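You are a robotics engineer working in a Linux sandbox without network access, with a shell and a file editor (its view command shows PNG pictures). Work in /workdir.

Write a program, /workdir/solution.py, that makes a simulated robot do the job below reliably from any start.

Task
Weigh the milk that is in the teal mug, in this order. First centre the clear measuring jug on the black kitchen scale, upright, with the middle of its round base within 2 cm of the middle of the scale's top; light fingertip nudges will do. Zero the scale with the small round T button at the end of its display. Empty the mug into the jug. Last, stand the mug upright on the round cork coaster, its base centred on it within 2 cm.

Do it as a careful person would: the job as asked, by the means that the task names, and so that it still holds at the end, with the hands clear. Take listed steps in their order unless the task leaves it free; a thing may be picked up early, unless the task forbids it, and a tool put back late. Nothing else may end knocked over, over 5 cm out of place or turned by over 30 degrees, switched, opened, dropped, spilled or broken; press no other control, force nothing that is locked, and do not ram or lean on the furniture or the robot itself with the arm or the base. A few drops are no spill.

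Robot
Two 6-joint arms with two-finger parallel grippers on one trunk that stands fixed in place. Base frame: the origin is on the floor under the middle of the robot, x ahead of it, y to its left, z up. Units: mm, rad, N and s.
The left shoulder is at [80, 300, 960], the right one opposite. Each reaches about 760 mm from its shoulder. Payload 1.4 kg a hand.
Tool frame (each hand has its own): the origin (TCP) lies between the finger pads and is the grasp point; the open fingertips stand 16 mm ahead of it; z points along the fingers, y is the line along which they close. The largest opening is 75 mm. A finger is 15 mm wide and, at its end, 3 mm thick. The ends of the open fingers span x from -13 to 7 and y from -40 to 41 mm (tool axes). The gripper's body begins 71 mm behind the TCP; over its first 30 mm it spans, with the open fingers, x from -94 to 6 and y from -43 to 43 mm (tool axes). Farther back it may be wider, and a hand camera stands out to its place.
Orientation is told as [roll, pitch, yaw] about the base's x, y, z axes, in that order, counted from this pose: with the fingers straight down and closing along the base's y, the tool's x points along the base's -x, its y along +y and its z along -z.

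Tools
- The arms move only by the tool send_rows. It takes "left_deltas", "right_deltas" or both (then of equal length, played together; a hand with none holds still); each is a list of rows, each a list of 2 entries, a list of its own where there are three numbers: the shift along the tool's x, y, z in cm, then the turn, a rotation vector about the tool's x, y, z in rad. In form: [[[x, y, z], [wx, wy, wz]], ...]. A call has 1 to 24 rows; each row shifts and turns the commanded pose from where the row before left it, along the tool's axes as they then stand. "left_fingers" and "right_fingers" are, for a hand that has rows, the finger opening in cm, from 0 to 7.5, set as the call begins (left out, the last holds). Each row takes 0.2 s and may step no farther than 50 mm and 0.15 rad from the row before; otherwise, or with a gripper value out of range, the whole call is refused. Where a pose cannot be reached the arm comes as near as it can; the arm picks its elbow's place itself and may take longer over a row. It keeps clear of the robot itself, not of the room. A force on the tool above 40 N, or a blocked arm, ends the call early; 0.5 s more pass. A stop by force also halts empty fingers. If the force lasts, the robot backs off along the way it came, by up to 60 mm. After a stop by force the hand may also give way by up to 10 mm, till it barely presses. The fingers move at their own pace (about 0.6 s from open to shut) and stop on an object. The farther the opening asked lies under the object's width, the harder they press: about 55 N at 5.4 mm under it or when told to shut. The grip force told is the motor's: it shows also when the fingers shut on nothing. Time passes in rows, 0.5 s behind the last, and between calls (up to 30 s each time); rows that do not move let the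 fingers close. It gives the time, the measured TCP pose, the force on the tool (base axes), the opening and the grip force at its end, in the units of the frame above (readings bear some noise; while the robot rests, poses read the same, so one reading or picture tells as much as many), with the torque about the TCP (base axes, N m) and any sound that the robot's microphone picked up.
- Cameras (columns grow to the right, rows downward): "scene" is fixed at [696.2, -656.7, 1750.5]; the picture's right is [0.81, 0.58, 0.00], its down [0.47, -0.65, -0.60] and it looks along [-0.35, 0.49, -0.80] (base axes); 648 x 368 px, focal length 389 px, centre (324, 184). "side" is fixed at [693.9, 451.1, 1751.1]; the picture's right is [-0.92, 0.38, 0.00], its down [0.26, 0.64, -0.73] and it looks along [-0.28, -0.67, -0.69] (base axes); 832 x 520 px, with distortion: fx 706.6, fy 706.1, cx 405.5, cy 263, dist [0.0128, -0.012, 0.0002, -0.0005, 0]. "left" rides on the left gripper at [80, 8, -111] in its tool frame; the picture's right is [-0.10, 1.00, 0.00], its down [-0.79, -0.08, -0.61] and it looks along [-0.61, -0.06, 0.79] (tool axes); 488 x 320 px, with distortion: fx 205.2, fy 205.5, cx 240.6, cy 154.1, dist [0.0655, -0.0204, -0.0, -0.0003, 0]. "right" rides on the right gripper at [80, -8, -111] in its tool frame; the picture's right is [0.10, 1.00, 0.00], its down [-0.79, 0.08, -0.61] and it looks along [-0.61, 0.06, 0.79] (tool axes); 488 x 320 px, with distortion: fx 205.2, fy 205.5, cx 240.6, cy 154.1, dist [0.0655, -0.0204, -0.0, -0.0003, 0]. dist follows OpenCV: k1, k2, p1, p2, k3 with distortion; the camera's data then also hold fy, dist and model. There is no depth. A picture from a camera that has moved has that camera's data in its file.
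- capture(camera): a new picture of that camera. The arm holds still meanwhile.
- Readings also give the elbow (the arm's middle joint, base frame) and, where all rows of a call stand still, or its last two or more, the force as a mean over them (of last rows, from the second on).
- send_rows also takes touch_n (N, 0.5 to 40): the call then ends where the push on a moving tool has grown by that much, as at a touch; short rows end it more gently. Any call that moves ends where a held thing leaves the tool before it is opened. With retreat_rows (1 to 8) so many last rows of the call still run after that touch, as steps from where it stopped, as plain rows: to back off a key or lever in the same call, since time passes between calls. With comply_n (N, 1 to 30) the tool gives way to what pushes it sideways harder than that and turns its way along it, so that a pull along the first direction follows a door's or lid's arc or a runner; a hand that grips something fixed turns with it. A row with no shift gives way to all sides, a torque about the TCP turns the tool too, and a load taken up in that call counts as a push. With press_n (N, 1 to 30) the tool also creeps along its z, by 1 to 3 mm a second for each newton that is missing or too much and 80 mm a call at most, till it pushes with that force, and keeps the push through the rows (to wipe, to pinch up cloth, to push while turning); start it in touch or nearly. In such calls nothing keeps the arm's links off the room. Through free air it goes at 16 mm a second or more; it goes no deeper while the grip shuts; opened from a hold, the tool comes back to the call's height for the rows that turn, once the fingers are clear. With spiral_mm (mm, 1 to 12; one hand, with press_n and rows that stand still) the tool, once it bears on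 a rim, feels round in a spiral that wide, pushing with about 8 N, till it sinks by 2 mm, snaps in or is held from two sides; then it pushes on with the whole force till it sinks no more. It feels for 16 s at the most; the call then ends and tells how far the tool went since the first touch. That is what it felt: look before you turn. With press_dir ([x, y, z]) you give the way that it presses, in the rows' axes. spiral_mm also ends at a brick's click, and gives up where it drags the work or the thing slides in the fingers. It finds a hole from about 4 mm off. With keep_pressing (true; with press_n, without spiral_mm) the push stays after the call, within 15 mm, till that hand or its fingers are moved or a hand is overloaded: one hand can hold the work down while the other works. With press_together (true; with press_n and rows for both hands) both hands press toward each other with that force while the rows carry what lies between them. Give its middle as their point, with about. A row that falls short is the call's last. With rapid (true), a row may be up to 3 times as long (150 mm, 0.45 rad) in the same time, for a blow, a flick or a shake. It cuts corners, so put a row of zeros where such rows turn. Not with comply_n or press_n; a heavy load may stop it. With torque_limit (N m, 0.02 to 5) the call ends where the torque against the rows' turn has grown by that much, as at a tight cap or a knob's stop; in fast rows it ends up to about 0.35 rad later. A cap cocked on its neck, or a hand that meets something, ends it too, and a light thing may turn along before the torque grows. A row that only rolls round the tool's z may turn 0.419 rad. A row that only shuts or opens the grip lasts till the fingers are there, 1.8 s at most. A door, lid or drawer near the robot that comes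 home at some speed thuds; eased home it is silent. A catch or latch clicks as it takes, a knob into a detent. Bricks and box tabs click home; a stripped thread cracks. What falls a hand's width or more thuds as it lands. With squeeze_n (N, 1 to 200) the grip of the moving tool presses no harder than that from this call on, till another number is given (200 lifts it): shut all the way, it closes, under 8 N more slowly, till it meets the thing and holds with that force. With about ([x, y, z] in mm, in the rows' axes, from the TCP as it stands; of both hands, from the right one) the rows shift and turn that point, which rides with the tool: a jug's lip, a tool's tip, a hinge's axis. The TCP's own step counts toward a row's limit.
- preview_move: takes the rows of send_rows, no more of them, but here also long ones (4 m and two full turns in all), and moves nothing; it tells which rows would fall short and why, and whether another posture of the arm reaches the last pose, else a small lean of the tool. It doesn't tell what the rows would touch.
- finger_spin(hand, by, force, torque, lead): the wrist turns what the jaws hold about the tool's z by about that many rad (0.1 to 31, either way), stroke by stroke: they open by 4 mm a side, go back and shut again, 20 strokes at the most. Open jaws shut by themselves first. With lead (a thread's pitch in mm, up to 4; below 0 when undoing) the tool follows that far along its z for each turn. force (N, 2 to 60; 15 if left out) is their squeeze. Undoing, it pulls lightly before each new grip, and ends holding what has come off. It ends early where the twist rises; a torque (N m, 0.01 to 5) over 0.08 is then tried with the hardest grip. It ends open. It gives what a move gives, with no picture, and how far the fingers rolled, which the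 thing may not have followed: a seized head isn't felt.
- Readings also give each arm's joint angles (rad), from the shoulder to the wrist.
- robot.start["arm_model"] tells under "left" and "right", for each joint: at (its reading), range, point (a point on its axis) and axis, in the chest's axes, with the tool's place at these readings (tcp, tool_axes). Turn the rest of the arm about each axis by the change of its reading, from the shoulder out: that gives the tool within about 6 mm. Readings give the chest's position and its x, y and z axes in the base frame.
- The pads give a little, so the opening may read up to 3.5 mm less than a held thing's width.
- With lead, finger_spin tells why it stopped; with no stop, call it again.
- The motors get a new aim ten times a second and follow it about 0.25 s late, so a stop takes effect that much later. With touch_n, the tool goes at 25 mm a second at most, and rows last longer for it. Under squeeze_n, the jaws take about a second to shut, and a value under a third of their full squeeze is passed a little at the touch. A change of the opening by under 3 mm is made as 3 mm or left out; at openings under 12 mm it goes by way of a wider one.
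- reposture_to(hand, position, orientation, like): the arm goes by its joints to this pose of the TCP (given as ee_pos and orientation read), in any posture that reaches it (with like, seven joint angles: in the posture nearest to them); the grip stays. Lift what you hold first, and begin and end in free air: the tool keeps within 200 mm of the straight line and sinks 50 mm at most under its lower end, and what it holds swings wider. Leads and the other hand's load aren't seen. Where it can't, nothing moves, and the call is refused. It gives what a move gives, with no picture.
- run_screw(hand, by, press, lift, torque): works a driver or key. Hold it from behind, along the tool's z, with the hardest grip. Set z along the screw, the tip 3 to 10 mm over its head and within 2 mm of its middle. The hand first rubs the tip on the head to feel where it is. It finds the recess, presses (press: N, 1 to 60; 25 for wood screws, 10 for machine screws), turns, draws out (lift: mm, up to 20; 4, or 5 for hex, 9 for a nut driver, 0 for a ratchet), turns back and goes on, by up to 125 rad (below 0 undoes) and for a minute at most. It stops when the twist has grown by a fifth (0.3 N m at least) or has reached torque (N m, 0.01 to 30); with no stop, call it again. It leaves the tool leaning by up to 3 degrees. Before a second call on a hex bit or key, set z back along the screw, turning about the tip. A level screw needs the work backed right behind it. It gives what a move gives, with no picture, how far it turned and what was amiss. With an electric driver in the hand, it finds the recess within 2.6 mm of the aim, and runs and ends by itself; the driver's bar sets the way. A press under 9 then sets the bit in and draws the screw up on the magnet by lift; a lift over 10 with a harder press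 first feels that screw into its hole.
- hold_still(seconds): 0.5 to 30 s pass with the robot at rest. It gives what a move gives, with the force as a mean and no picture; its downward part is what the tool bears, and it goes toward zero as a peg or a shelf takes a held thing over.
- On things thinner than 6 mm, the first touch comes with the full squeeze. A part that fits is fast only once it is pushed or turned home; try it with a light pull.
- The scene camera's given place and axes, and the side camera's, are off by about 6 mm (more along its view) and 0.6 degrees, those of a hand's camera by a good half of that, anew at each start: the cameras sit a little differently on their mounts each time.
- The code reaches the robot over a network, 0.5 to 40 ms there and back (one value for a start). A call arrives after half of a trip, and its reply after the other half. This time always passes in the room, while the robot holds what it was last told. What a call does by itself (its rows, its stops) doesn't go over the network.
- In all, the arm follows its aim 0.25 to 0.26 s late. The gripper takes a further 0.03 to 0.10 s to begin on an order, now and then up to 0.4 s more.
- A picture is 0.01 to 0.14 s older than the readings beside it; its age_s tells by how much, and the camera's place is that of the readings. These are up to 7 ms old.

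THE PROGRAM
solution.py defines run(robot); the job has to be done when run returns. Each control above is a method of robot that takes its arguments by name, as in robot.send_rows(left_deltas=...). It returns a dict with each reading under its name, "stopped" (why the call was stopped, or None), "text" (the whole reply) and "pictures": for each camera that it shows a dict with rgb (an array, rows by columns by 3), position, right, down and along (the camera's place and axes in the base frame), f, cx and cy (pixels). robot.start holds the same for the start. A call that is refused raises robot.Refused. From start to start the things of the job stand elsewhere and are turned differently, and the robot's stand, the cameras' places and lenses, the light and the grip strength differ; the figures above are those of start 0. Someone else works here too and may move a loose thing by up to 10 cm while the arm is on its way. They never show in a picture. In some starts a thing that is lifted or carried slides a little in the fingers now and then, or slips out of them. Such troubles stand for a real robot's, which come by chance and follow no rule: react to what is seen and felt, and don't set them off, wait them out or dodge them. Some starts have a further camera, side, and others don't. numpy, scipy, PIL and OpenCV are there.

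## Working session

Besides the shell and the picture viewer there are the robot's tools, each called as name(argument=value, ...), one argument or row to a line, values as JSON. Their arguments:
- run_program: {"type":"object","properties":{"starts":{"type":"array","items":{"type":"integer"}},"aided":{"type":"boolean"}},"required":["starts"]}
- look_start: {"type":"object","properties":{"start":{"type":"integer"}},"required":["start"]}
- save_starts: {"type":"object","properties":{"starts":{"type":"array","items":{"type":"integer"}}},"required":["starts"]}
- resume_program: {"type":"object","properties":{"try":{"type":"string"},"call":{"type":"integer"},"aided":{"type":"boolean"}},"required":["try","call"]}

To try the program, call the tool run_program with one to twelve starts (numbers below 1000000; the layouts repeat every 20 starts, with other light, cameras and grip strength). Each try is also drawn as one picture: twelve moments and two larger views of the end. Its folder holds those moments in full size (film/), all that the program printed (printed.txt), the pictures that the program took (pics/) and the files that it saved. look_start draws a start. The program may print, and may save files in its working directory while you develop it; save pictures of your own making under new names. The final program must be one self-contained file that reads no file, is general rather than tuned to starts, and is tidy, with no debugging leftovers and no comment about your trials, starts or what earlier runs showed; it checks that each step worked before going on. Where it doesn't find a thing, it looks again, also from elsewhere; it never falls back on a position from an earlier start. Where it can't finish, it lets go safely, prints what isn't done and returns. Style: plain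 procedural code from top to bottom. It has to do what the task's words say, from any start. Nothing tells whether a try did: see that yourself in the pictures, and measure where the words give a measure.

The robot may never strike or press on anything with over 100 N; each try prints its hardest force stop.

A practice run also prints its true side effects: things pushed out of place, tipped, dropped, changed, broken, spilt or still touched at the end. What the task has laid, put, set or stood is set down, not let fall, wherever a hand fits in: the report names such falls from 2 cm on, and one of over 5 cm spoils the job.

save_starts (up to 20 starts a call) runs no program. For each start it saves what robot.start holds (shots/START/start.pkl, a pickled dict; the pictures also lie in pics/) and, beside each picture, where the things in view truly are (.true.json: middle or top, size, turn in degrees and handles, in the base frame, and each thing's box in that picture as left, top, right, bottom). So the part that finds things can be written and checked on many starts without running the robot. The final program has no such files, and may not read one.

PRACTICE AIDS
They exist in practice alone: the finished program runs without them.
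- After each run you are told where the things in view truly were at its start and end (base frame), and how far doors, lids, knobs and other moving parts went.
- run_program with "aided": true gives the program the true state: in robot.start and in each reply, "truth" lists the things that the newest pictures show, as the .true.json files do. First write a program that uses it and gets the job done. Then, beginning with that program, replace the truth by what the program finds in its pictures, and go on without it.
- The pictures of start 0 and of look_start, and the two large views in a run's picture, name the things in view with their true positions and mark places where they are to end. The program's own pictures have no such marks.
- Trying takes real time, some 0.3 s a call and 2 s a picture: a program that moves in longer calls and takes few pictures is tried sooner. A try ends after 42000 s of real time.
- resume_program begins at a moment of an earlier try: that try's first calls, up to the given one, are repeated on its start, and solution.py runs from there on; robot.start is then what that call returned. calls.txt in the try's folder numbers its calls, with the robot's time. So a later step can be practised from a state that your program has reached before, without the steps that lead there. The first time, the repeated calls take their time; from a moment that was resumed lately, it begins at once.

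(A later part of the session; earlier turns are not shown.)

```bash
cd /workdir/dev && cat parts/a_geo.py parts/d_move.py
```

```text
"""Weighs the milk: centres the jug on the scale, zeroes it, empties the mug, and stands the mug on the coaster.

The right hand does the work, while the left hand's camera watches the scale and the jug.
"""
import cv2
import numpy as np
from scipy.spatial.transform import Rotation

# Sizes in mm. Each thing's own frame has its origin on the surface that it stands on.
COUNTER = 920.0
SCALE_HALF, SCALE_TOP, SCALE_CORNER, SCALE_SLAB = (110.0, 85.0), 18.0, 17.0, 5.0
DISPLAY, DISPLAY_HALF = (-88.0, 0.0), (12.5, 30.5)
BUTTON, BUTTON_R = np.array([-86.0, -55.0, 21.0]), 8.5
JUG_BASE_R, JUG_RIM_R, JUG_H = 47.5, 58.2, 145.0
JUG_HANDLE = np.array([[61, 133], [78, 133], [91, 127], [95.5, 113], [95, 50], [93.5, 32]], float)
MUG_R, MUG_H = 39.0, 95.0
MUG_HANDLE = np.array([[41, 80], [55, 80], [65, 76], [70.5, 65], [70.5, 43], [67, 32], [59, 26], [41, 20.5]], float)
COASTER_R, COASTER_H = 48.0, 7.0
# Upright cylinders that the hands keep clear of: the thing, its part, the part's bearing from the
# handle and its distance from the middle, then the radius and the height.
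POSTS = [("jug", None, 0, 0, 63, JUG_H), ("jug", "jug handle", 0, 87, 14, 138), ("jug", "spout", 180, 58, 14, JUG_H),
         ("mug", None, 0, 0, 42, MUG_H), ("mug", "mug handle", 0, 63, 14, 85), ("left hand", None, 0, 0, 95, 400)]
TIP = np.array([4.0, 0.0, 16.0])  # the fingertips in the tool frame
FINGER = [[-59, 4, -39], [-11.6, -1, 1.2], [3.4, 0, 15], [5.4, 2.7, 14.3],
          [7.4, 6.4, -15.8], [7.4, 14, -34], [7.4, 22, -54]]  # a finger's outline, from its inner face
WRIST = 200.0  # from the wrist to the TCP
KNUCKLE, WRIST_LINK = np.array([-44.0, 0.0, -166.3]), 74.0  # where the last two axes meet, and on to the forearm
SHOULDER_OFFSET = np.array([20.0, 40.9])  # out and up, from the first joint to the second
LONGEST_SPAN = 513.0  # of upper arm and forearm, with the elbow still a little bent
FINGERS_DOWN = np.diag([-1.0, 1.0, -1.0])
HANDS = {"left": 1, "right": -1}
GRASP_PITCH = 30
# Pouring: the mug's tilt, and how far its lip is then before the jug's middle and above its rim.
POUR = [(30, 36, 115), (45, 12, 85), (60, 0, 63), (75, -5, 44), (90, -5, 31), (112, -5, 28)]
UP = np.array([0.0, 0.0, 1.0])

# Weights of red, green and blue that tell one surface from another.
LIGHT, WARM, WOOD, TEAL, HAZE = np.array([[1, 1, 1], [4.5, 0, -1.5], [6, 0, -6.6], [-3, 3, 0], [-0.75, 0, 3]]) / 3

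state = {}  # what is known of the robot and the things; see begin()


class Failed(Exception):
    """A step that cannot be done."""


class Stopped(Failed):
    """A move that the robot ended early."""


# ---------------------------------------------------------------- geometry

def rotation(vector):
    return Rotation.from_rotvec(np.asarray(vector, float)).as_matrix()


def rotation_vector(matrix):
    return Rotation.from_matrix(matrix).as_rotvec()


def about_z(degrees):
    return rotation(UP * np.radians(degrees))


def level(degrees):
    """The level unit vector(s) at this azimuth."""
    a = np.radians(degrees)
    return np.stack([np.cos(a), np.sin(a), 0 * a], -1)


def azimuth(vector):
    return np.degrees(np.arctan2(vector[..., 1], vector[..., 0]))


def wrap(degrees):
    return (degrees + 180) % 360 - 180


def aim(az, pitch, roll=0):
    """Tool axes for fingers that point along az, pitch degrees below level."""
    return about_z(az) @ rotation([0, np.radians(pitch - 90), 0]) @ FINGERS_DOWN @ about_z(roll)


def segments(corners, step, closed=False):
    """Cuts a polyline into short pieces, as an array of pairs of ends."""
    corners = np.asarray(corners, float)
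    if closed:
        corners = np.vstack([corners, corners[:1]])
    pieces = []
    for a, b in zip(corners, corners[1:]):
        points = np.linspace(a, b, max(1, round(np.linalg.norm(b - a) / step)) + 1)
        pieces.append(np.stack([points[:-1], points[1:]], 1))
    return np.vstack(pieces)


def arc(centre, radius, count, first=0, last=360):
    points = np.asarray(centre, float) + radius * level(np.linspace(first, last, count + 1))
    return np.stack([points[:-1], points[1:]], 1)



# ---------------------------------------------------------------- the arms
# A hand's pose is (place, axes): the TCP and the tool's axes as columns, in the base frame.

def act(control, **arguments):
    reply = getattr(state["robot"], control)(**arguments)
    state["reading"].update(reply)
    dev_reply(control, arguments, reply)  #DEV
    return reply


def tool(hand):
    reading = state["reading"]
    axes = Rotation.from_euler("xyz", reading[hand + "_orientation"]).as_matrix() @ FINGERS_DOWN
    return np.array(reading[hand + "_ee_pos"], float), axes


def gap_of(hand):
    return state["reading"][hand + "_finger_gap"]


def arm_model(start, hand):
    """The six joints that move, with the tool's pose at their readings."""
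    model, joints = start["arm_model"][hand], [0, 1, 3, 4, 5, 6]
    chest = np.array(start["chest position"])
    axis = np.array(model["axis"], float)[joints]
    return {"at": np.array(model["at"])[joints], "range": np.array(model["range"])[joints].T,
            "point": np.array(model["point"])[joints] + chest, "axis": axis / np.linalg.norm(axis, axis=1)[:, None],
            "tcp": np.array(model["tcp"]) + chest, "axes": rotation(rotation_vector(np.array(model["tool_axes"]).T))}


def joint_room(hand, poses):
    """The least room (rad) that the joints have to their limits along these poses; below 0 if one is out of reach."""
    model, angles, room = state["arm"][hand], np.array([0, 0.5, 1.4, 0.3, 1.57, 0]), 9.0
    low, high = model["range"]
    for place, axes in poses:
        for _ in range(40):
            turn, shift, points, directions = np.eye(3), np.zeros(3), [], []
            turns = rotation(model["axis"] * (angles - model["at"])[:, None])
            for point, axis, own in zip(model["point"], model["axis"], turns):
                points.append(turn @ point + shift)
                directions.append(turn @ axis)
                turn, shift = turn @ own, points[-1] - turn @ own @ point
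            tcp = turn @ model["tcp"] + shift
            error = np.r_[place - tcp, 200 * rotation_vector(axes @ (turn @ model["axes"]).T)]
            if np.linalg.norm(error) < 0.5:
                break
            slope = np.vstack([np.cross(directions, tcp - points).T, 200 * np.transpose(directions)])
            change = np.linalg.solve(slope.T @ slope + 25 * np.eye(6), slope.T @ error)
            angles = np.clip(angles + change * min(1, 0.4 / np.abs(change).max()), low, high)
        else:
            return -1.0
        room = min(room, (angles - low).min(), (high - angles).min(), angles[2] - 0.25)
    return room


def forearm_end(hand, pose):
    """The level way in which the arm points at this pose, and the vector from the shoulder to the forearm's end."""
    knuckle = pose[0] + pose[1] @ KNUCKLE - state["arm"][hand]["point"][0]
    plane = np.array([level(azimuth(knuckle)), UP])
    link = plane @ pose[1][:, 2]
    return plane[0], (plane @ knuckle - WRIST_LINK * link / np.linalg.norm(link) - SHOULDER_OFFSET) @ plane


def within_reach(hand, pose):
    """The pose, drawn in where it would stretch the arm: an elbow that has gone straight does not bend again."""
    span = forearm_end(hand, pose)[1]
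    return shifted(pose, span * min(0, LONGEST_SPAN / np.linalg.norm(span) - 1))


def shifted(pose, shift):
    return pose[0] + shift, pose[1]


def between(start, way, step, turn):
    """Poses from the start through the way, at most step mm and turn rad apart."""
    (place, axes), poses = start, []
    for goal, goal_axes in way:
        twist = rotation_vector(axes.T @ goal_axes)
        count = int(max(np.linalg.norm(goal - place) / step, np.linalg.norm(twist) / turn)) + 1
        poses += [(place + (goal - place) * s, axes @ rotation(twist * s)) for s in np.arange(1, count + 1) / count]
        place, axes = goal, goal_axes
    return poses


def move(hand, way, step=35, turn=0.13, fingers=None):
    """Commands these poses in turn; returns whether all were within reach.

    A mug that is being carried goes slowly, and never much higher before its hold is checked again.
    """
    carrying = hand == "right" and state["carrying"]
    options = {} if fingers is None else {hand + "_fingers": fingers / 10}
    poses = between(state["command"][hand], way, min(step, 12) if carrying else step, turn)
    poses = [within_reach(hand, pose) for pose in poses]
    while poses:
        rises = np.array([place[2] for place, _ in poses]) - state["command"][hand][0][2]
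        count = min(24, len(poses), *np.flatnonzero(carrying & (rises > 15)) + 1)
        rows = [[((b - a) @ axes / 10).tolist(), rotation_vector(axes.T @ next_axes).tolist()]
                for (a, axes), (b, next_axes) in zip([state["command"][hand]] + poses, poses[:count])]
        reply = act("send_rows", **{hand + "_deltas": rows}, **options)
        dev_move(hand, way)  #DEV
        state["heard"] += str(reply.get("heard", ""))
        state["command"][hand], poses = poses[count - 1], poses[count:]
        if reply["stopped"] or any("out of reach" in key for key in reply):
            state["command"][hand] = led([tool(hand)], 0.8 * sag_of(hand))[0]
            if reply["stopped"]:
                raise Stopped(f"the {hand} arm was stopped: {reply['stopped']}")
            return False
        if carrying and rises[count - 1] > 5:
            check_hold()
    return True


def sag_of(hand):
    return state["sag"] if hand == "right" and state["held"] else np.zeros(6)


def led(way, sag):
    """The commands that bring a sagging arm to these poses.

    The sag is a shift of the wrist and a turn about it, told from the fingers' azimuth and in mm at the TCP.
    """
    poses = []
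    for place, axes in way:
        turned = rotation(about_z(azimuth(axes[:, 2])) @ sag[3:] / WRIST) @ axes
        poses.append((place + sag[:3] + WRIST * (turned - axes)[:, 2], turned))
    return poses


def go(hand, way, within=3.0, **options):
    """Moves along the way, then makes up for what the soft joints leave to go; a load's sag is kept in mind."""
    goal, goal_axes = way[-1]
    sag = sag_of(hand)
    limit = 55 if sag.any() else 12
    for _ in range(4):
        reached, way = move(hand, led(way, sag), **options), way[-1:]
        place, axes = tool(hand)
        skew = WRIST * rotation_vector(goal_axes @ axes.T) @ about_z(azimuth(goal_axes[:, 2]))
        log("      miss", goal - place, skew, "sag", sag) if limit > 12 else 0  #DEV
        if max(np.linalg.norm(goal - place), 0.6 * np.linalg.norm(skew)) < within:
            break
        if reached:
            sag[:] = np.clip(sag + np.r_[goal - place - WRIST * (goal_axes - axes)[:, 2], skew], -limit, limit)
    if np.linalg.norm(goal - place) > 50:
        raise Stopped(f"the {hand} hand has not come to its goal")


def grip(hand, opening, squeeze=200):
    """Sets the fingers and waits for them; returns the opening that they came to."""
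    still = [[[0, 0, 0], [0, 0, 0]]] * 2
    act("send_rows", **{hand + "_deltas": still, hand + "_fingers": opening / 10}, squeeze_n=squeeze)
    dev_move(hand, [tool(hand)])  #DEV
    return gap_of(hand)


def fingertip_pose(thing, point, az, pitch, roll=0):
    """The hand's pose with the fingertips at this point, counted from a thing's origin along the level axes."""
    axes = thing["tilt"] @ aim(az, pitch, roll)
    return thing["origin"] + thing["tilt"] @ point - axes @ TIP, axes


def hand_points(gap):
    """Points on the fingers, the gripper's body, the camera and the wrist, in the tool frame."""
    roots = [7, 0, -70], [7, 23, -70], [-94, 0, -70]
    finger = np.vstack([np.linspace(TIP, root, 7) for root in roots]) + [0, gap / 2, 0]
    return np.vstack([finger, finger * [1, -1, 1],
                      lattice(np.linspace(-94, 8, 5), np.linspace(-52, 52, 5), [-101, -71]),
                      lattice([62, 98], [-24, 0, 24], [-129, -93]),
                      lattice([-85, -44, -5], [-38, 0, 38], [-260, -200, -140])])


def mug_points():
    """Points on the mug and its handle, in its own frame."""
    wall = np.vstack([arc(UP * z, MUG_R, 14)[:, 0] for z in np.linspace(0, MUG_H, 5)])
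    return np.vstack([wall, MUG_HANDLE[:, :1] * [1.07, 0, 0] + MUG_HANDLE[:, 1:] * UP])


def clearance(hand, poses, gap, ignore=()):
    """The least distance between the hand, with what it holds, and the counter and the things known to be on it."""
    own = hand_points(gap)
    if hand == "left":
        ignore = [*ignore, "left hand"]
    elif state["held"]:
        own = np.vstack([own, mug_points() @ state["held"][1].T + state["held"][0]])
    points = np.vstack([own @ axes.T + place for place, axes in poses])
    things, beyond = state["things"], []
    for name, part, side, reach, radius, height in POSTS:
        if name in things and (part or name) not in ignore and (not part or things[name]["yaw"] is not None):
            local = points - things[name]["origin"] - (reach * level(things[name]["yaw"] + side) if part else 0)
            beyond.append((np.hypot(local[:, 0], local[:, 1]) - radius, local[:, 2] - height))
    if "counter" not in ignore:
        beyond.append((-np.inf, points[:, 2] - COUNTER))
    if "scale" in things and "scale" not in ignore:
        local = (points - things["scale"]["origin"]) @ about_z(things["scale"]["yaw"])
        beyond.append(((np.abs(local[:, :2]) - SCALE_HALF).max(1), local[:, 2] - SCALE_TOP))
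    return min(np.where((aside > 0) & (above > 0), np.hypot(aside, above), np.maximum(aside, above)).min()
               for aside, above in beyond)


def possible(hand, poses, gap, margin=12, ignore=()):
    return clearance(hand, poses, gap, ignore) > margin and joint_room(hand, led(poses, sag_of(hand))) > 0.06


def travel(hand, goal, gap=None, within=8.0, step=35):
    """Takes the hand to a pose through free air: straight if that is clear, else drawn back and over the things."""
    start, width = tool(hand), max(gap or 0, gap_of(hand))
    margin = min(25, clearance(hand, [start, goal], width) - 2)
    shoulder = state["arm"][hand]["point"][0]
    for back, up in ((0, 0), (0, 40), (60, 0), (60, 30), (60, 70), (130, 0), (130, 40), (130, 110)):
        detour = [shifted(pose, up * UP - back * level(azimuth(pose[0] - shoulder))) for pose in (start, goal)]
        way = detour + [goal] if back or up else [goal]
        if (clearance(hand, between(start, way, 15, 0.1), width) > margin
                and joint_room(hand, led(between(start, way, 90, 0.5), sag_of(hand))) > 0.02):
            log("   travel", back, up)  #DEV
            return go(hand, way, within, step=step, fingers=gap)
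    raise Failed(f"there is no free way for the {hand} hand")


def look(camera):
    """A new view from this camera. A hand's camera is placed by where it sees the open fingers."""
    view = make_view(act("capture", camera=camera)["pictures"][camera])
    if camera not in HANDS:
        return dict(view, pivot=view["position"], slack=(1, 0.02))
    place, axes = tool(camera)
    own = reframe(view, place, axes)
    if gap_of(camera) > 70:
        state["mount"][camera] = max(state["mount"][camera], mount_error(own, gap_of(camera)), key=lambda fit: fit[1])
    shift = state["mount"][camera][0]
    free = gripper_mask(dict(own, position=own["position"] + shift), gap_of(camera))
    return dict(view, position=view["position"] + axes @ shift, free=free, pivot=place, slack=(7, 3.5))
```

```bash
cd /workdir/dev && cat parts/e_look.py; cat lg.sh; cat devlog.py; cat t72.py; cat m7.py
```

```text
# ---------------------------------------------------------------- looking for things
# A thing has an origin, the tilt that the camera's error gives it, and a yaw: of the mug and the
# jug, the way that the handle points.

def axes_of(thing):
    return thing["tilt"] @ about_z(thing["yaw"])


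def bearing_of(thing):
    """The azimuth at which a thing lies from the right shoulder."""
    return azimuth(thing["origin"] - state["arm"]["right"]["point"][0])


def recognise(name, view, near=None, reach=150):
    """The scale, the mug or the coaster in this view, or None."""
    if name == "scale":
        pose, score = find_scale(view, near)
        good, yaw = score > (0.4 if near is None else 0.6), pose[2]
    elif name == "mug":
        pose, score, teal = find_mug(view, near, reach)
        good, yaw = score > 0.35 and teal > 0.3, None
    else:
        things = state["things"]
        taken = [(things[other]["origin"], size) for other, size in (("scale", 120), ("mug", 50)) if other in things]
        pose, score = find_coaster(view, near, reach, taken)
        good, yaw = score > (0.35 if near is None else 0.24), 0.0
    origin, axes = frame_of(view, pose)
    dev_seen(name, origin, pose, score)  #DEV
    thing = {"origin": origin, "tilt": axes @ about_z(-pose[2]), "yaw": yaw, "view": view, "score": score}
    return thing if good else None


def sightings(hand, name):
    """Places where a thing seems to be: as last known, then in view after view, also from the drawn-back hand."""
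    if name in state["things"]:
        yield state["things"][name]
    for bearing in (None, 0, 25, -25, 50):
        cameras = state["fixed"]
        if bearing is not None:
            az = -HANDS[hand] * bearing
            lookout = state["arm"][hand]["point"][0] * [1, 1, 0] + 220 * level(az) + (COUNTER + 160) * UP, aim(az, 66)
            if not possible(hand, [lookout], 75, 25):
                continue
            travel(hand, lookout, None if sag_of(hand).any() else 75)
            cameras = cameras + [hand]
        seen = [recognise(name, look(camera)) for camera in cameras]
        yield from sorted(filter(None, seen), key=lambda thing: -thing["score"])


def locate(hand, name):
    for thing in sightings(hand, name):
        state["things"][name] = thing
        return thing
    raise Failed(f"the {name} is nowhere to be seen")


def inspect(hand, name, viewpoint, gap=75):
    """Sees a thing from close by, with the hand at viewpoint(thing); searches on where it is not there."""
    for thing in sightings(hand, name):
        for _ in range(3):
            state["things"][name] = thing
            goal = viewpoint(thing)
            if goal is None:
                break
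            place, axes = tool(hand)
            if np.linalg.norm(goal[0] - place) > (65 if hand == "left" else 20) or np.trace(goal[1].T @ axes) < 2.97:
                travel(hand, goal, gap)
            seen = recognise(name, look(hand), thing["origin"])
            if seen is None:
                break
            if np.linalg.norm((seen["origin"] - thing["origin"])[:2]) < (65 if hand == "left" else 45):
                state["things"][name] = seen
                return seen
            thing = seen
    raise Failed(f"the {name} is not to be found within reach")


def first_possible(hand, choices, gap, margin=12, ignore=()):
    """The first of these lists of poses that the hand can take, or None."""
    return next((poses for poses in choices if possible(hand, poses, gap, margin, ignore)), None)


def scale_viewpoint(hand, scale):
    """A pose beside the scale's near end from which the hand's camera sees all of it."""
    offset, az, steepest = ((-165, 110, 150), -30, 48) if hand == "left" else ((-165, -85, 115), 22, 60)
    choices = ([fingertip_pose(dict(scale, tilt=np.eye(3)), np.add(offset, [ahead, 0, 0]), az, pitch)]
               for ahead in (0, -40, 40, -80) for pitch in range(steepest, 34, -5))
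    poses = first_possible(hand, choices, 75)
    return poses and poses[0]


def watch_scale():
    """The left hand's view of the scale, told in the scale's frame."""
    scale = inspect("left", "scale", lambda thing: scale_viewpoint("left", thing))
    place, axes = tool("left")
    view = reframe(scale["view"], scale["origin"], axes_of(scale))
    scale["origin"] = scale["origin"] + state["mismatch"]
    state["things"]["left hand"] = {"origin": (place - 75 * axes[:, 2] + state["mismatch"]) * [1, 1, 0] + COUNTER * UP}
    return view


def see_scale():
    """The scale as the right hand sees it. What the left hand sees is from now on told in the right one's readings."""
    scale = inspect("right", "scale", lambda thing: scale_viewpoint("right", thing))
    watch_scale()
    state["mismatch"] = state["mismatch"] + scale["origin"] - state["things"]["scale"]["origin"]
    log("   mismatch", state["mismatch"])  #DEV
    state["things"]["scale"] = scale
    return scale


def fixed_views():
    """New views from those fixed cameras that see the scale, told in the scale's frame."""
    scale, views = state["things"]["scale"], []
    for view in map(look, state["fixed"]):
        guess = np.r_[scale["origin"][:2], scale["yaw"], 0, 0, 0]
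        pose, quality = fit_scale(view, climb(view, lambda tries: scale_votes(view, tries), guess, 15, 2)[0])
        log("   fixed", pose, quality)  #DEV
        if quality > 0.45:
            views.append(seen_from(view, pose))
    return views


def watch_jug(near=(0, 0), reach=130):
    """Where the middle of the jug's base is, in the scale's frame."""
    for _ in range(3):
        view = watch_scale()
        spot, votes = find_jug(view, near, reach)
        log("   see jug", spot, votes, state["rival"], "true", dev_jug(), "digits", digits_shown(view))  #DEV
        if votes > 0.3:
            scale = state["things"]["scale"]
            jug = state["things"].setdefault("jug", {"yaw": None})
            jug["origin"] = scale["origin"] + axes_of(scale) @ spot
            return spot
        near, reach = (0, 0), 160
        move("left", [shifted(tool("left"), -30 * UP)])
    raise Failed("the jug is not to be seen")


def jug_yaw(spot):
    """The way that the jug's handle points, by the votes of all cameras that see the scale."""
    shifts = lattice([-2.5, 0, 2.5], [-2.5, 0, 2.5], [0])
    votes = sum(np.max([jug_handle_votes(view, spot + shift) for shift in shifts], 0)
                for view in fixed_views() or [watch_scale()])
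    return state["things"]["scale"]["yaw"] + np.argmax(votes)


def mug_views(mug):
    """Views in the standing mug's frame: the hand's, then new ones from those fixed cameras that see it."""
    yield reframe(mug["view"], mug["origin"], mug["tilt"])
    for view in map(look, state["fixed"]):
        pose, support, teal = find_mug(view, mug["origin"], 35)
        if support > 0.6 and teal > 0.3:
            yield seen_from(view, pose)


def mug_yaw(mug, expected):
    """The way that the mug's handle points. Where the mug hides it from the hand, other cameras help."""
    votes = np.zeros(360)
    for view in mug_views(mug):
        votes += handle_votes(view)
        log("   handle", votes.argmax(), votes.max(), "expected", expected)  #DEV
        if votes.max() > 0.15:
            break
    if expected is not None:
        votes = votes + 0.05 * np.exp(-(wrap(np.arange(360) - expected) / 20) ** 2)
    return float(np.argmax(votes))


def mug_view(view, origin, axes, slack):
    """The view, told as if a lifted mug with this pose stood on the counter; it tips about its handle."""
    standing = reframe(view, origin - axes @ (COUNTER * UP), axes)
    return dict(standing, pivot=(COUNTER + 55) * UP + [62, 0, 0], slack=slack)


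def held_mug():
    """The origin and axes of the mug in the right hand."""
    (place, axes), (origin, own) = tool("right"), state["held"]
    return place + axes @ origin, axes @ own


def see_hold(sight):
    """Fits how the mug sits in the fingers, as it may have slid along its handle or tipped; tells if it sits well.

    Each fit starts from the hold as it was taken. Of the latest three, the middle one counts.
    """
    (origin, axes), sight = state["holds"][0], reframe(sight, *tool("right"))
    for slides in (np.arange(-50.0, 11, 2), np.zeros(1)):
        view = mug_view(sight, origin, axes, (6, 15))
        inside, outside = mug_votes(view, np.outer(COUNTER + slides, UP))
        pose, support, teal = fit_mug(view, [0, 0, 0, slides[np.argmax(inside - outside)], 0, 0], 1.0)
        if support < 0.3 or teal < 0.2:
            log("   hold lost", pose, support, teal)  #DEV
            return False
        shift, turn = frame_of(view, pose)
        origin, axes = origin + axes @ (shift - COUNTER * UP), axes @ turn
    state["holds"].append((origin, axes))
    latest = state["holds"][-3:]
    state["held"] = min(latest, key=lambda hold: sum(np.linalg.norm(hold[0] - other[0]) for other in latest))
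    height, pitch = -origin @ axes[:, 2], np.degrees(np.arcsin(-axes[2, 2]))
    log("   hold", support, teal, "tcp", -origin @ axes, "pitch", pitch, np.degrees(np.arcsin(-state["held"][1][2, 2])), true("mug"))  #DEV
    return height < 72 and pitch > GRASP_PITCH - 20


def check_hold():
    """Makes sure, by feel and by sight, that the mug is still held well; returns the hand's view."""
    sight = look("right")
    if gap_of("right") < 3 or state["reading"]["right_grip_force"] < 15 or not see_hold(sight):
        raise Stopped("the mug has slipped in the fingers")
    return sight


def reading_error():
    """How far the held mug lies from where the readings put it, by the cameras that see both it and the scale."""
    views = [watch_scale()] + fixed_views()
    scale, (origin, axes) = state["things"]["scale"], held_mug()
    origin, axes = (origin - scale["origin"]) @ about_z(scale["yaw"]), about_z(-scale["yaw"]) @ axes
    weights, moment = np.eye(3) / 15 ** 2, np.zeros(3)
    for view in views:
        own = mug_view(view, origin, axes, (12, 2))
        pose, support, teal = find_mug(own, (0, 0), 35)
        if support > 0.35 and teal > 0.3:
            error = axes @ (placed(own, pose, UP * MUG_H / 2) - UP * (COUNTER + MUG_H / 2))
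            ray = origin + axes @ UP * MUG_H / 2 + error - view["position"]
            depth = np.outer(ray, ray) / (ray @ ray)
            weight = (np.eye(3) - depth) / 3 ** 2 + depth / (0.05 * np.linalg.norm(ray)) ** 2
            weights, moment = weights + weight, moment + weight @ error
            log("      error", error)  #DEV
    return about_z(scale["yaw"]) @ np.linalg.solve(weights, moment)
#!/bin/bash
# brief log of a run
grep -v "shot\|miss\|travel 0 0\|^ *[0-9]* *[0-9.]* [lr] " /workdir/runs/$1/log.txt | sed 's/array//g; s/  */ /g' | cut -c1-140
# exec'd into the development build only
import pickle as _pk, os as _os
np.set_printoptions(precision=1,suppress=True,linewidth=200)
_dev={'truth':{},'shots':[],'tag':'','n':0}
def log(*a):
    with open('log.txt','a') as f: print(*[round(float(x),2) if isinstance(x,(float,np.floating)) else x for x in a],file=f)
def tag(t):
    _dev['tag']=t; log('##',t,'call',_dev['n'])
    strip=lambda x:{k:strip(v) for k,v in x.items() if k not in('view','robot','pictures')} if isinstance(x,dict) else x
    _pk.dump(strip(state),open('state%d.pkl'%_dev['n'],'wb'))
def dev_restore(robot,run,n):
    state.update(_pk.load(open('/workdir/runs/%s/state%d.pkl'%(run,n),'rb'))); state['robot']=robot; _dev['n']=n; dev_begin(robot)
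def dev_reply(control,arguments,reply):
    _dev['n']+=1
    for t in reply.get('truth') or []: _dev['truth'][t['name']]=t
    if control=='capture':
        cam=arguments['camera']; p=dict(reply['pictures'][cam])
        p.update(tag=_dev['tag'],cam=cam,read={k:v for k,v in state['reading'].items() if k.startswith(('left_','right_','clock'))},truth=dict(_dev['truth']),mount=dict(state['mount']))
        _dev['shots'].append(p); _pk.dump(_dev['shots'],open('shots.pkl','wb')); log('   shot',len(_dev['shots'])-1,cam)
    x=[(k,reply[k]) for k in reply if 'out of reach' in k or 'sound' in k or 'hear' in k]
    if reply.get('stopped') or x: log('   !!',reply.get('stopped'),x)
def dev_move(h,way):
    p,R=tool(h); r=state['reading']
    log('  %3d %5.1f %s'%(_dev['n'],r['clock'],h[0]),p,'e',p-way[-1][0],np.degrees(rotation_vector(R@way[-1][1].T)),'F',r[h+'_contact_force'],'g',r[h+'_finger_gap'],r[h+'_grip_force'])
def true(n):
    t=_dev['truth'].get(n)
    if t is None: return None
    c=np.array(t['centre'],float); c[2]=t['foot_top_z'][0]
    c-={'mug':19.5,'measuring jug':15}.get(n,0)*level(t['yaw'])
    return c,t['yaw'],t['tilt']
def dev_begin(robot):
    for t in robot.start.get('truth') or []: _dev['truth'][t['name']]=t
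def dev_seen(name,origin,pose,score):
    t=true({'scale':'kitchen scale'}.get(name,name))
    log('   see',name,pose,score,'-true',t and origin-t[0])
def dev_jug():
    a,b=true('measuring jug'),true('kitchen scale')
    return a and b and ((a[0]-b[0])[:2],a[1],a[2])
def dev_lip(lip):
    o,A=held_mug(); L=o+A@(MUG_R*level(180+lip)+MUG_H*UP); t=_dev['truth'].get('mug'); j=true('measuring jug')
    if t and j:
        e=t['centre']-(o+A@[19.5,0,47.5]); log('      true lip',L+e-j[0]-JUG_H*UP,'tilt',t['tilt'],'true-believed',e,'jug true-believed',j[0]-state['things']['jug']['origin'])
from per import *
import pickle,glob
def log(*a): pass
I=np.eye(3)
# span check against recorded joint angles
st=pickle.load(open('../runs/026_start106/state10.pkl','rb')); state['arm']=st['arm']; E=[]
for s in pickle.load(open('../runs/026_start106/shots.pkl','rb')):
    state['reading']=s['read']; q=s['read']['right_joint angles'][3]
    E.append(np.linalg.norm(forearm_end('right',tool('right'))[1])-np.sqrt(264**2+252.3**2+2*264*252.3*np.cos(q-.240)))
print('span err',np.min(E),np.max(E))
def lever(pose):
    out,span=forearm_end('right',pose)
    return (pose[0]+pose[1]@(state['held'][0]+state['held'][1]@(40*UP))-state['arm']['right']['point'][0]-span)@out-20
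seen=set()
for s in range(20):
    d,T=start(s); state.update(arm={h:arm_model(d,h) for h in HANDS},sag=np.array([-8,0,17.,0,-31,0]),held=None,things={})
    sc=np.r_[T['kitchen scale']['centre'][:2],920]
    if tuple(sc) in seen: continue
    seen.add(tuple(sc))
    th=state['things']; th['scale']=dict(origin=sc,tilt=I,yaw=0); th['jug']=dict(origin=sc+18*UP,tilt=I,yaw=97)
    L=scale_viewpoint('left',th['scale']); th['left hand']=dict(origin=(L[0]-75*L[1][:,2])*[1,1,0]+920*UP)
    mug=dict(origin=np.array([550,-300,920.]),tilt=I,yaw=170)
    for hp in (30,18):
        g=handle_grasp(mug,170,hp); state['held']=(mug['origin']-g[0])@g[1],g[1].T@axes_of(mug)
        plan=plan_pour(th['jug']['origin']); o=[]
        for ah in (0,plan[2],35):
            way=pour_way(th['jug']['origin'],plan[0],plan[1],ah); c,r=pour_room(way,1.5*state['sag'])
            o+=['|',ah,int(c),round(float(r),2),[int(lever(p)) for p in way[:5]]]
        print(s,sc[:2],hp,*plan[:2],*o,flush=True)
def ik(model,place,axes,angles):
    for _ in range(60):
        turn, shift, points, directions = np.eye(3), np.zeros(3), [], []
        turns = rotation(model["axis"] * (angles - model["at"])[:, None])
        for point, axis, own in zip(model["point"], model["axis"], turns):
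            points.append(turn @ point + shift); directions.append(turn @ axis)
            turn, shift = turn @ own, points[-1] - turn @ own @ point
        tcp = turn @ model["tcp"] + shift
        error = np.r_[place - tcp, 200 * rotation_vector(axes @ (turn @ model["axes"]).T)]
        slope = np.vstack([np.cross(directions, tcp - points).T, 200 * np.transpose(directions)])
        angles = angles+np.linalg.solve(slope.T @ slope + 25 * np.eye(6), slope.T @ error)
    return angles

def run(robot):
    np.set_printoptions(precision=3,suppress=True,linewidth=200)
    dev_restore(robot,'026_start107',43)
    state['reading']=dict(robot.start); state['carrying']=False; state['held']=None
    model=state['arm']['right']
    p,R=tool('right')
    state['command']={'right':(p-np.array([-3.4,-2.4,-47.8]), rotation(-np.radians([-1.9,9.4,0]))@R)}
    c0=shifted(state['command']['right'],np.array([-30,-150,0.]))
    move('right',[c0],step=15)
    goal=(c0[0]+[70,0,-10],rotation([0,-.15,0])@c0[1]); pre=(goal[0]+[0,0,-45],rotation([0,.2,0])@goal[1])
    extra={}; send=robot.send_rows
    class R2:
        def send_rows(self,**k): return send(**k,**extra)
        def __getattr__(self,n): return getattr(robot,n)
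    state['robot']=R2()
    def lag(): 
        b=tool('right'); c=state['command']['right']
        return np.linalg.norm(b[0]-c[0]).round(),np.degrees(np.linalg.norm(rotation_vector(b[1].T@c[1]))).round(1)
    for opt in ({},{'rapid':True},{'touch_n':40},{'torque_limit':5},{}):
        extra.clear()
        r=act('reposture_to',hand='right',position=pre[0].tolist(),orientation=Rotation.from_matrix(pre[1]@FINGERS_DOWN).as_euler('xyz').tolist(),like=state['reading']['right_joint angles'])
        state['command']['right']=pre; o=[opt,r['stopped'],*lag()]
        extra.update(opt)
        try:
            for s in np.arange(1,7)/4:
                move('right',[(pre[0]+s*(goal[0]-pre[0]),rotation([0,-.2*s,0])@pre[1])],step=6); o+=['|',*lag()]
                move('right',[state['command']['right']])
        except Stopped as e: o.append('BLOCK')
        print(*o)
```

```bash
cd /workdir/dev && cat parts/b_cam.py parts/c_find.py
```

```text
# ---------------------------------------------------------------- pictures

def project(view, points):
    local = (points - view["position"]) @ view["axes"].T
    depth = np.maximum(local[..., 2], 1.0)
    x, y = local[..., 0] / depth, local[..., 1] / depth
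    k1, k2, p1, p2, k3 = view["dist"]
    r = np.minimum(x * x + y * y, 3.0)
    gain = 1 + r * (k1 + r * (k2 + r * k3))
    u = x * gain + 2 * p1 * x * y + p2 * (r + 2 * x * x)
    v = y * gain + 2 * p2 * x * y + p1 * (r + 2 * y * y)
    return np.stack([u, v], -1) * view["focal"] + view["centre"]


def sample(image, pixels):
    """The image's values at these pixels; zero outside it."""
    flat = np.clip(pixels, -9, 9999).astype(np.float32).reshape(-1, 2)
    rows = np.pad(flat, ((0, -len(flat) % 1024), (0, 0))).reshape(-1, 1024, 2)
    values = cv2.remap(image, rows, None, cv2.INTER_LINEAR).reshape((-1,) + image.shape[2:])
    return values[:len(flat)].reshape(pixels.shape[:-1] + image.shape[2:])


def make_view(picture):
    """A picture with its lens model and the colour measures that the finders use."""
    rgb = cv2.GaussianBlur(np.asarray(picture["rgb"], np.float32), (0, 0), 0.7)
    rgb *= 130 / np.percentile(rgb, 65)
    red, green, blue = rgb.transpose(2, 0, 1)
    wood = (red - blue) / (red + blue + 20)
    return {
        "position": np.array(picture["position"], float),
        "axes": np.array([picture["right"], picture["down"], picture["along"]], float),
        "focal": np.array([picture["f"], picture.get("fy", picture["f"])], float),
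        "centre": np.array([picture["cx"], picture["cy"]], float),
        "dist": np.array(picture.get("dist", np.zeros(5)), float),
        "colour": rgb,
        "light": rgb.mean(2),
        "wood": wood,
        "woodiness": np.percentile(wood, 80),
        "teal": np.clip((np.minimum(green, 1.5 * blue) - red) / (green + red + 16) / 0.08 - 0.6, 0, 1),
        "free": np.ones(red.shape, np.float32),
    }


def colour_step(view, spots, reach):
    """The change of colour across these pixels, and whether the hand leaves both sides in sight."""
    clear = np.minimum(sample(view["free"], spots + reach), sample(view["free"], spots - reach)) > 0.9
    return sample(view["colour"], spots + reach) - sample(view["colour"], spots - reach), clear


def step_size(step, tint):
    """How much of a colour step goes the way of the tint; with no tint, any change counts."""
    return np.sqrt((step ** 2).mean(-1)) if tint is None else np.maximum((step * tint).sum(-1), 0)


def piece_frames(view, pieces):
    """Each piece's middle in the picture, its extent, and the unit normal toward its right side."""
    ends = project(view, pieces)
    along = ends[..., 1, :] - ends[..., 0, :]
    return ends.mean(-2), along, along[..., ::-1] * [-1, 1] / (np.linalg.norm(along, axis=-1, keepdims=True) + 1e-6)


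def edge_votes(view, pieces, tint, contrast, half=1.5):
    """From 0 to 1, how well each piece lies on an edge with more of the tint on its right."""
    middle, _, normal = piece_frames(view, pieces)
    step, clear = colour_step(view, middle, half * normal)
    size = step_size(step, tint)
    return clear * size / (size + contrast)


def lattice(*ranges):
    return np.stack(np.meshgrid(*ranges, indexing="ij"), -1).reshape(-1, len(ranges))


def fit_edges(view, outline, guess, prior, spread, tint, contrast, reaches):
    """Refines the parameters of outline(parameters) until it lies on the picture's edges.

    Returns them, and for each piece whether it found an edge.
    """
    x, spread = np.array(guess, float), np.array(spread, float)
    tint = None if tint is None else np.reshape(tint, (-1, 1, 3))
    for reach in reaches:
        offsets = np.arange(-2 * reach, 2 * reach + 0.1, 0.5)
        middle, along, normal = piece_frames(view, outline(x))
        spots = middle[:, None] + offsets[:, None] * normal[:, None]
        step, clear = colour_step(view, spots + np.multiply.outer([-0.33, 0, 0.33], along[:, None]), normal[:, None])
        size = step_size(step.mean(0), tint) * clear[1]
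        peaks = (size >= np.roll(size, 1, 1)) & (size >= np.roll(size, -1, 1))
        strength = peaks * size ** 2 / (size ** 2 + contrast ** 2)
        nudged = [project(view, outline(x + 0.01 * d)).mean(1) for d in np.diag(spread)]
        slope = np.stack([((m - middle) * normal).sum(1) / 0.01 for m in nudged], 1)
        move = np.zeros(len(x))
        for width in np.geomspace(reach, max(0.8, reach / 4), 8):
            weight = strength * np.exp(-0.5 * ((offsets - (slope @ move)[:, None]) / width) ** 2)
            total = weight.sum(1)
            trust = total / (total + 0.25) / max(1.0, width)
            target = weight @ offsets / (total + 1e-9)
            move = np.linalg.solve((slope.T * trust) @ slope + np.eye(len(x)),
                                   slope.T @ (trust * target) + (prior - x) / spread)
        x = x + move * spread
    return x, total > 0.3


def finger_outline(gap):
    """Both fingers' silhouettes in the tool frame, as the hand's camera sees them."""
    pieces = []
    for side in (1, -1):
        edge = np.array(FINGER) + [0, gap / 2, 0]
        pieces.append(segments((edge * [1, side, 1])[::side], 3.5))
    return np.vstack(pieces)


def gripper_mask(view, gap):
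    """Zero for the pixels that the hand itself covers; the view is in the tool frame."""
    free = np.ones_like(view["free"])
    solids = [[[x, y, z] for x in (-94, 12) for y in (-62, 62) for z in (-100, -69)]]
    for side in (1, -1):
        finger = np.array(FINGER[2:] + [[-94, 0, -71], [7, 23, -68], [7, 0, -68]]) + [0, gap / 2, 0]
        solids.append(finger * [1, side, 1])
    for solid in solids:
        edges = np.vstack([np.linspace(a, b, 6) for a in np.array(solid, float) for b in np.array(solid, float)])
        hull = cv2.convexHull(np.clip(project(view, edges), -2000, 2000).astype(np.int32))
        cv2.fillConvexPoly(free, hull, 0)
    return cv2.erode(free, np.ones((5, 5)))


def reframe(view, origin, axes):
    """The same view, told in the frame that has this origin and these axes."""
    return dict(view, position=(view["position"] - origin) @ axes, axes=view["axes"] @ axes)


def mount_error(view, gap):
    """Where the camera truly sits, from where it sees the fingers; the view is in the tool frame."""
    fingers = finger_outline(gap)
    shifts = lattice(*[np.arange(-10, 10.1, 1.25)] * 3)
    votes = edge_votes(view, fingers - shifts[:, None, None], -WARM, 40, 2).mean(1)
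    guess = shifts[np.argmax(votes - 0.0003 * (shifts ** 2).sum(1))]
    shift, found = fit_edges(view, lambda x: fingers - x, guess, np.zeros(3), [4, 4, 4], -WARM, 25, (3, 2))
    return shift, found.mean()


# ---------------------------------------------------------------- finding things
# A pose is [x, y, yaw, height error, tilt about x, tilt about y]. The last three stand for the
# error in the camera's own pose, which turns about view["pivot"].

def placed(view, pose, points):
    """Points of a thing with this pose, or with each of many poses, where the view's camera data put them."""
    pose = np.asarray(pose, float)
    tilt = rotation(np.radians(pose[..., [4, 5, 5]]) * [1, 1, 0]).swapaxes(-1, -2)
    turn = rotation(np.radians(pose[..., 2:3]) * UP).swapaxes(-1, -2)
    origin = pose[..., None, [0, 1, 3]] + UP * COUNTER - view["pivot"]
    moved = (np.reshape(points, (-1, 3)) @ turn + origin) @ tilt + view["pivot"]
    return moved.reshape(pose.shape[:-1] + np.shape(points))


def frame_of(view, pose):
    """The origin and axes of a thing with this pose."""
    return placed(view, pose, np.zeros(3)), rotation(np.radians([pose[4], pose[5], 0])) @ about_z(pose[2])


def seen_from(view, pose):
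    return reframe(view, *frame_of(view, pose))


def fit_pose(view, pieces, guess, tint, contrast, reaches, shift=40, turn=0.01):
    """Refines a pose until these pieces of the thing's outline lie on edges."""
    height, tilt = view["slack"]
    return fit_edges(view, lambda pose: placed(view, pose, pieces), guess, np.r_[guess[:3], 0, 0, 0],
                     [shift, shift, turn, height, tilt, tilt], tint, contrast, reaches)


def climb(view, score, guess, shift, turn, start=1.0):
    """The pose near this guess that scores best, by drawing ever closer samples round the best ones."""
    spread = np.array([shift, shift, turn, view["slack"][0], view["slack"][1], view["slack"][1]])
    draw, centre, scatter = np.random.default_rng(0), np.zeros(6), np.diag([1, 1, 1, start, start ** 2, start ** 2])
    for _ in range(10):
        tries = draw.multivariate_normal(centre, scatter, 400)
        merit = score(guess + tries * spread) - 0.005 * ((tries + guess / spread)[:, 3:] ** 2).sum(1)
        best = tries[np.argsort(-merit)[:40]]
        centre, scatter = best.mean(0), 1.4 * np.cov(best.T)
    return guess + centre * spread, merit.max()


def search_area(near, reach, step):
    """Grid lines over the counter: round a place, or over all that the arms can reach."""
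    if near is None:
        return np.arange(320.0, 830, step), np.arange(-680.0, 420, step)
    return [c + np.arange(-reach, reach + 1.0, step) for c in near[:2]]


def peaks_of(places, votes, count, apart):
    """The best places that lie well apart from one another."""
    votes, best = votes.copy(), []
    for _ in range(count):
        best.append(places[np.argmax(votes)])
        votes[np.linalg.norm((places - best[-1])[:, :3], axis=1) < apart] = -9
    return best


def box_outline(centre, half, corner, step):
    """A rounded rectangle on the scale's top, anticlockwise."""
    middles = np.array([(1, 1), (-1, 1), (-1, -1), (1, -1)]) * (np.array(half) - corner) + centre
    corners = [np.r_[middle, SCALE_TOP] + corner * level(90 * i + a) for i, middle in enumerate(middles)
               for a in ((0, 30, 60, 90) if corner else (0,))]
    return segments(corners, step, closed=True)


def scale_outline(camera):
    """The edges of the scale and of its display as seen from this point, and the tint outside each."""
    plate, display = box_outline((0, 0), SCALE_HALF, SCALE_CORNER, 9), box_outline(DISPLAY, DISPLAY_HALF, 0, 4.5)
    outward = np.cross(plate[:, 1] - plate[:, 0], UP)
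    plate[((camera - plate[:, 0]) * outward).sum(1) > 0, :, 2] -= SCALE_SLAB
    return np.vstack([plate, display]), np.array([WOOD] * len(plate) + [-LIGHT] * len(display))


def scale_votes(view, poses, detail=2):
    """For a scale with each of these poses: dark and grey within it, wood round it, a bright display, sharp edges."""
    def mean_on(image, centre, half, corner, margins, step):
        points = np.vstack([box_outline(centre, np.add(half, m), corner, step).mean(1) for m in margins])
        return sample(image * view["free"], project(view, placed(view, poses, points))).mean(1)

    def edges_on(pieces, tint, half):
        return edge_votes(view, placed(view, poses, pieces), tint, 30, half).mean(1)

    bright = np.clip(np.log((view["light"] + 20) / 125), -0.6, 0.6)
    wood = np.clip(view["wood"] / view["woodiness"] / 0.25 - 2, -1, 1) / 2
    counter = wood + 0.4 * np.minimum(bright, 0)
    votes = (mean_on(counter, (0, 0), SCALE_HALF, SCALE_CORNER, (7, 16), 40)
             - mean_on(counter, (0, 0), SCALE_HALF, SCALE_CORNER, (-5, -14, -45), 40))
    if detail:
        votes += 0.7 * (mean_on(bright - np.maximum(wood, 0), DISPLAY, DISPLAY_HALF, 0, (-2, -5), 12)
                        - mean_on(bright, DISPLAY, DISPLAY_HALF, 0, (3, 7), 12))
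        votes += edges_on(box_outline((0, 0), SCALE_HALF, SCALE_CORNER, 25), None, 2.5)
    if detail > 1:
        sides = box_outline(DISPLAY, DISPLAY_HALF, 0, 99)
        display = np.vstack([segments(side, np.linalg.norm(side[1] - side[0]) / 4) for side in sides])
        button = arc(BUTTON - UP, BUTTON_R, 8)
        votes = 0.4 * votes + 0.8 * edges_on(display, -LIGHT, 1.5) + 0.4 * edges_on(button, None, 1.5)
    return votes


def find_scale(view, near=None):
    """The scale's pose, a grey plate on wood with a bright display at one end, and how well it fits."""
    tilts = np.unique(np.round(view["slack"][1] * np.array([-1.0, 0, 1])))
    poses = lattice(*search_area(near, 120, 15), np.arange(-90.0, 90, 15), [0.0], [0.0], tilts)
    rough = [climb(view, lambda tries: scale_votes(view, tries, 1), guess + [0, 0, flip, 0, 0, 0], 12, 8)
             for guess in peaks_of(poses, scale_votes(view, poses, 0), 4, 40) for flip in (0, 180)]
    best = [pose for pose, _ in sorted(rough, key=lambda c: -c[1])[:2]]
    best += [climb(view, lambda tries: scale_votes(view, tries), pose, 7, 2, 0.4)[0] for pose in best]
    return max((fit_scale(view, pose) for pose in best), key=lambda fit: fit[1])


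def fit_scale(view, guess):
    pieces, tints = scale_outline(seen_from(view, guess)["position"])
    pose, found = fit_pose(view, pieces, guess, tints, 12, (3, 2), turn=10)
    support = (found[tints[:, 0] > 0].mean() + found[tints[:, 0] < 0].mean()) / 2
    return pose, (support + scale_votes(view, pose[None])[0] / 1.6) / 2


def digits_shown(view):
    """How many digits the display shows, by the width of its writing; 0 if it cannot be read."""
    spots = lattice(DISPLAY[0] + np.arange(-6, 7), np.arange(-27, 28), [SCALE_TOP])
    light = sample(view["light"], project(view, spots)).reshape(13, -1)
    ink = np.flatnonzero((light < 0.8 * cv2.morphologyEx(light, cv2.MORPH_CLOSE, np.ones((1, 11)))).any(0))
    return max(0, round((np.ptp(ink) - 19) / 9)) if len(ink) else 0
```

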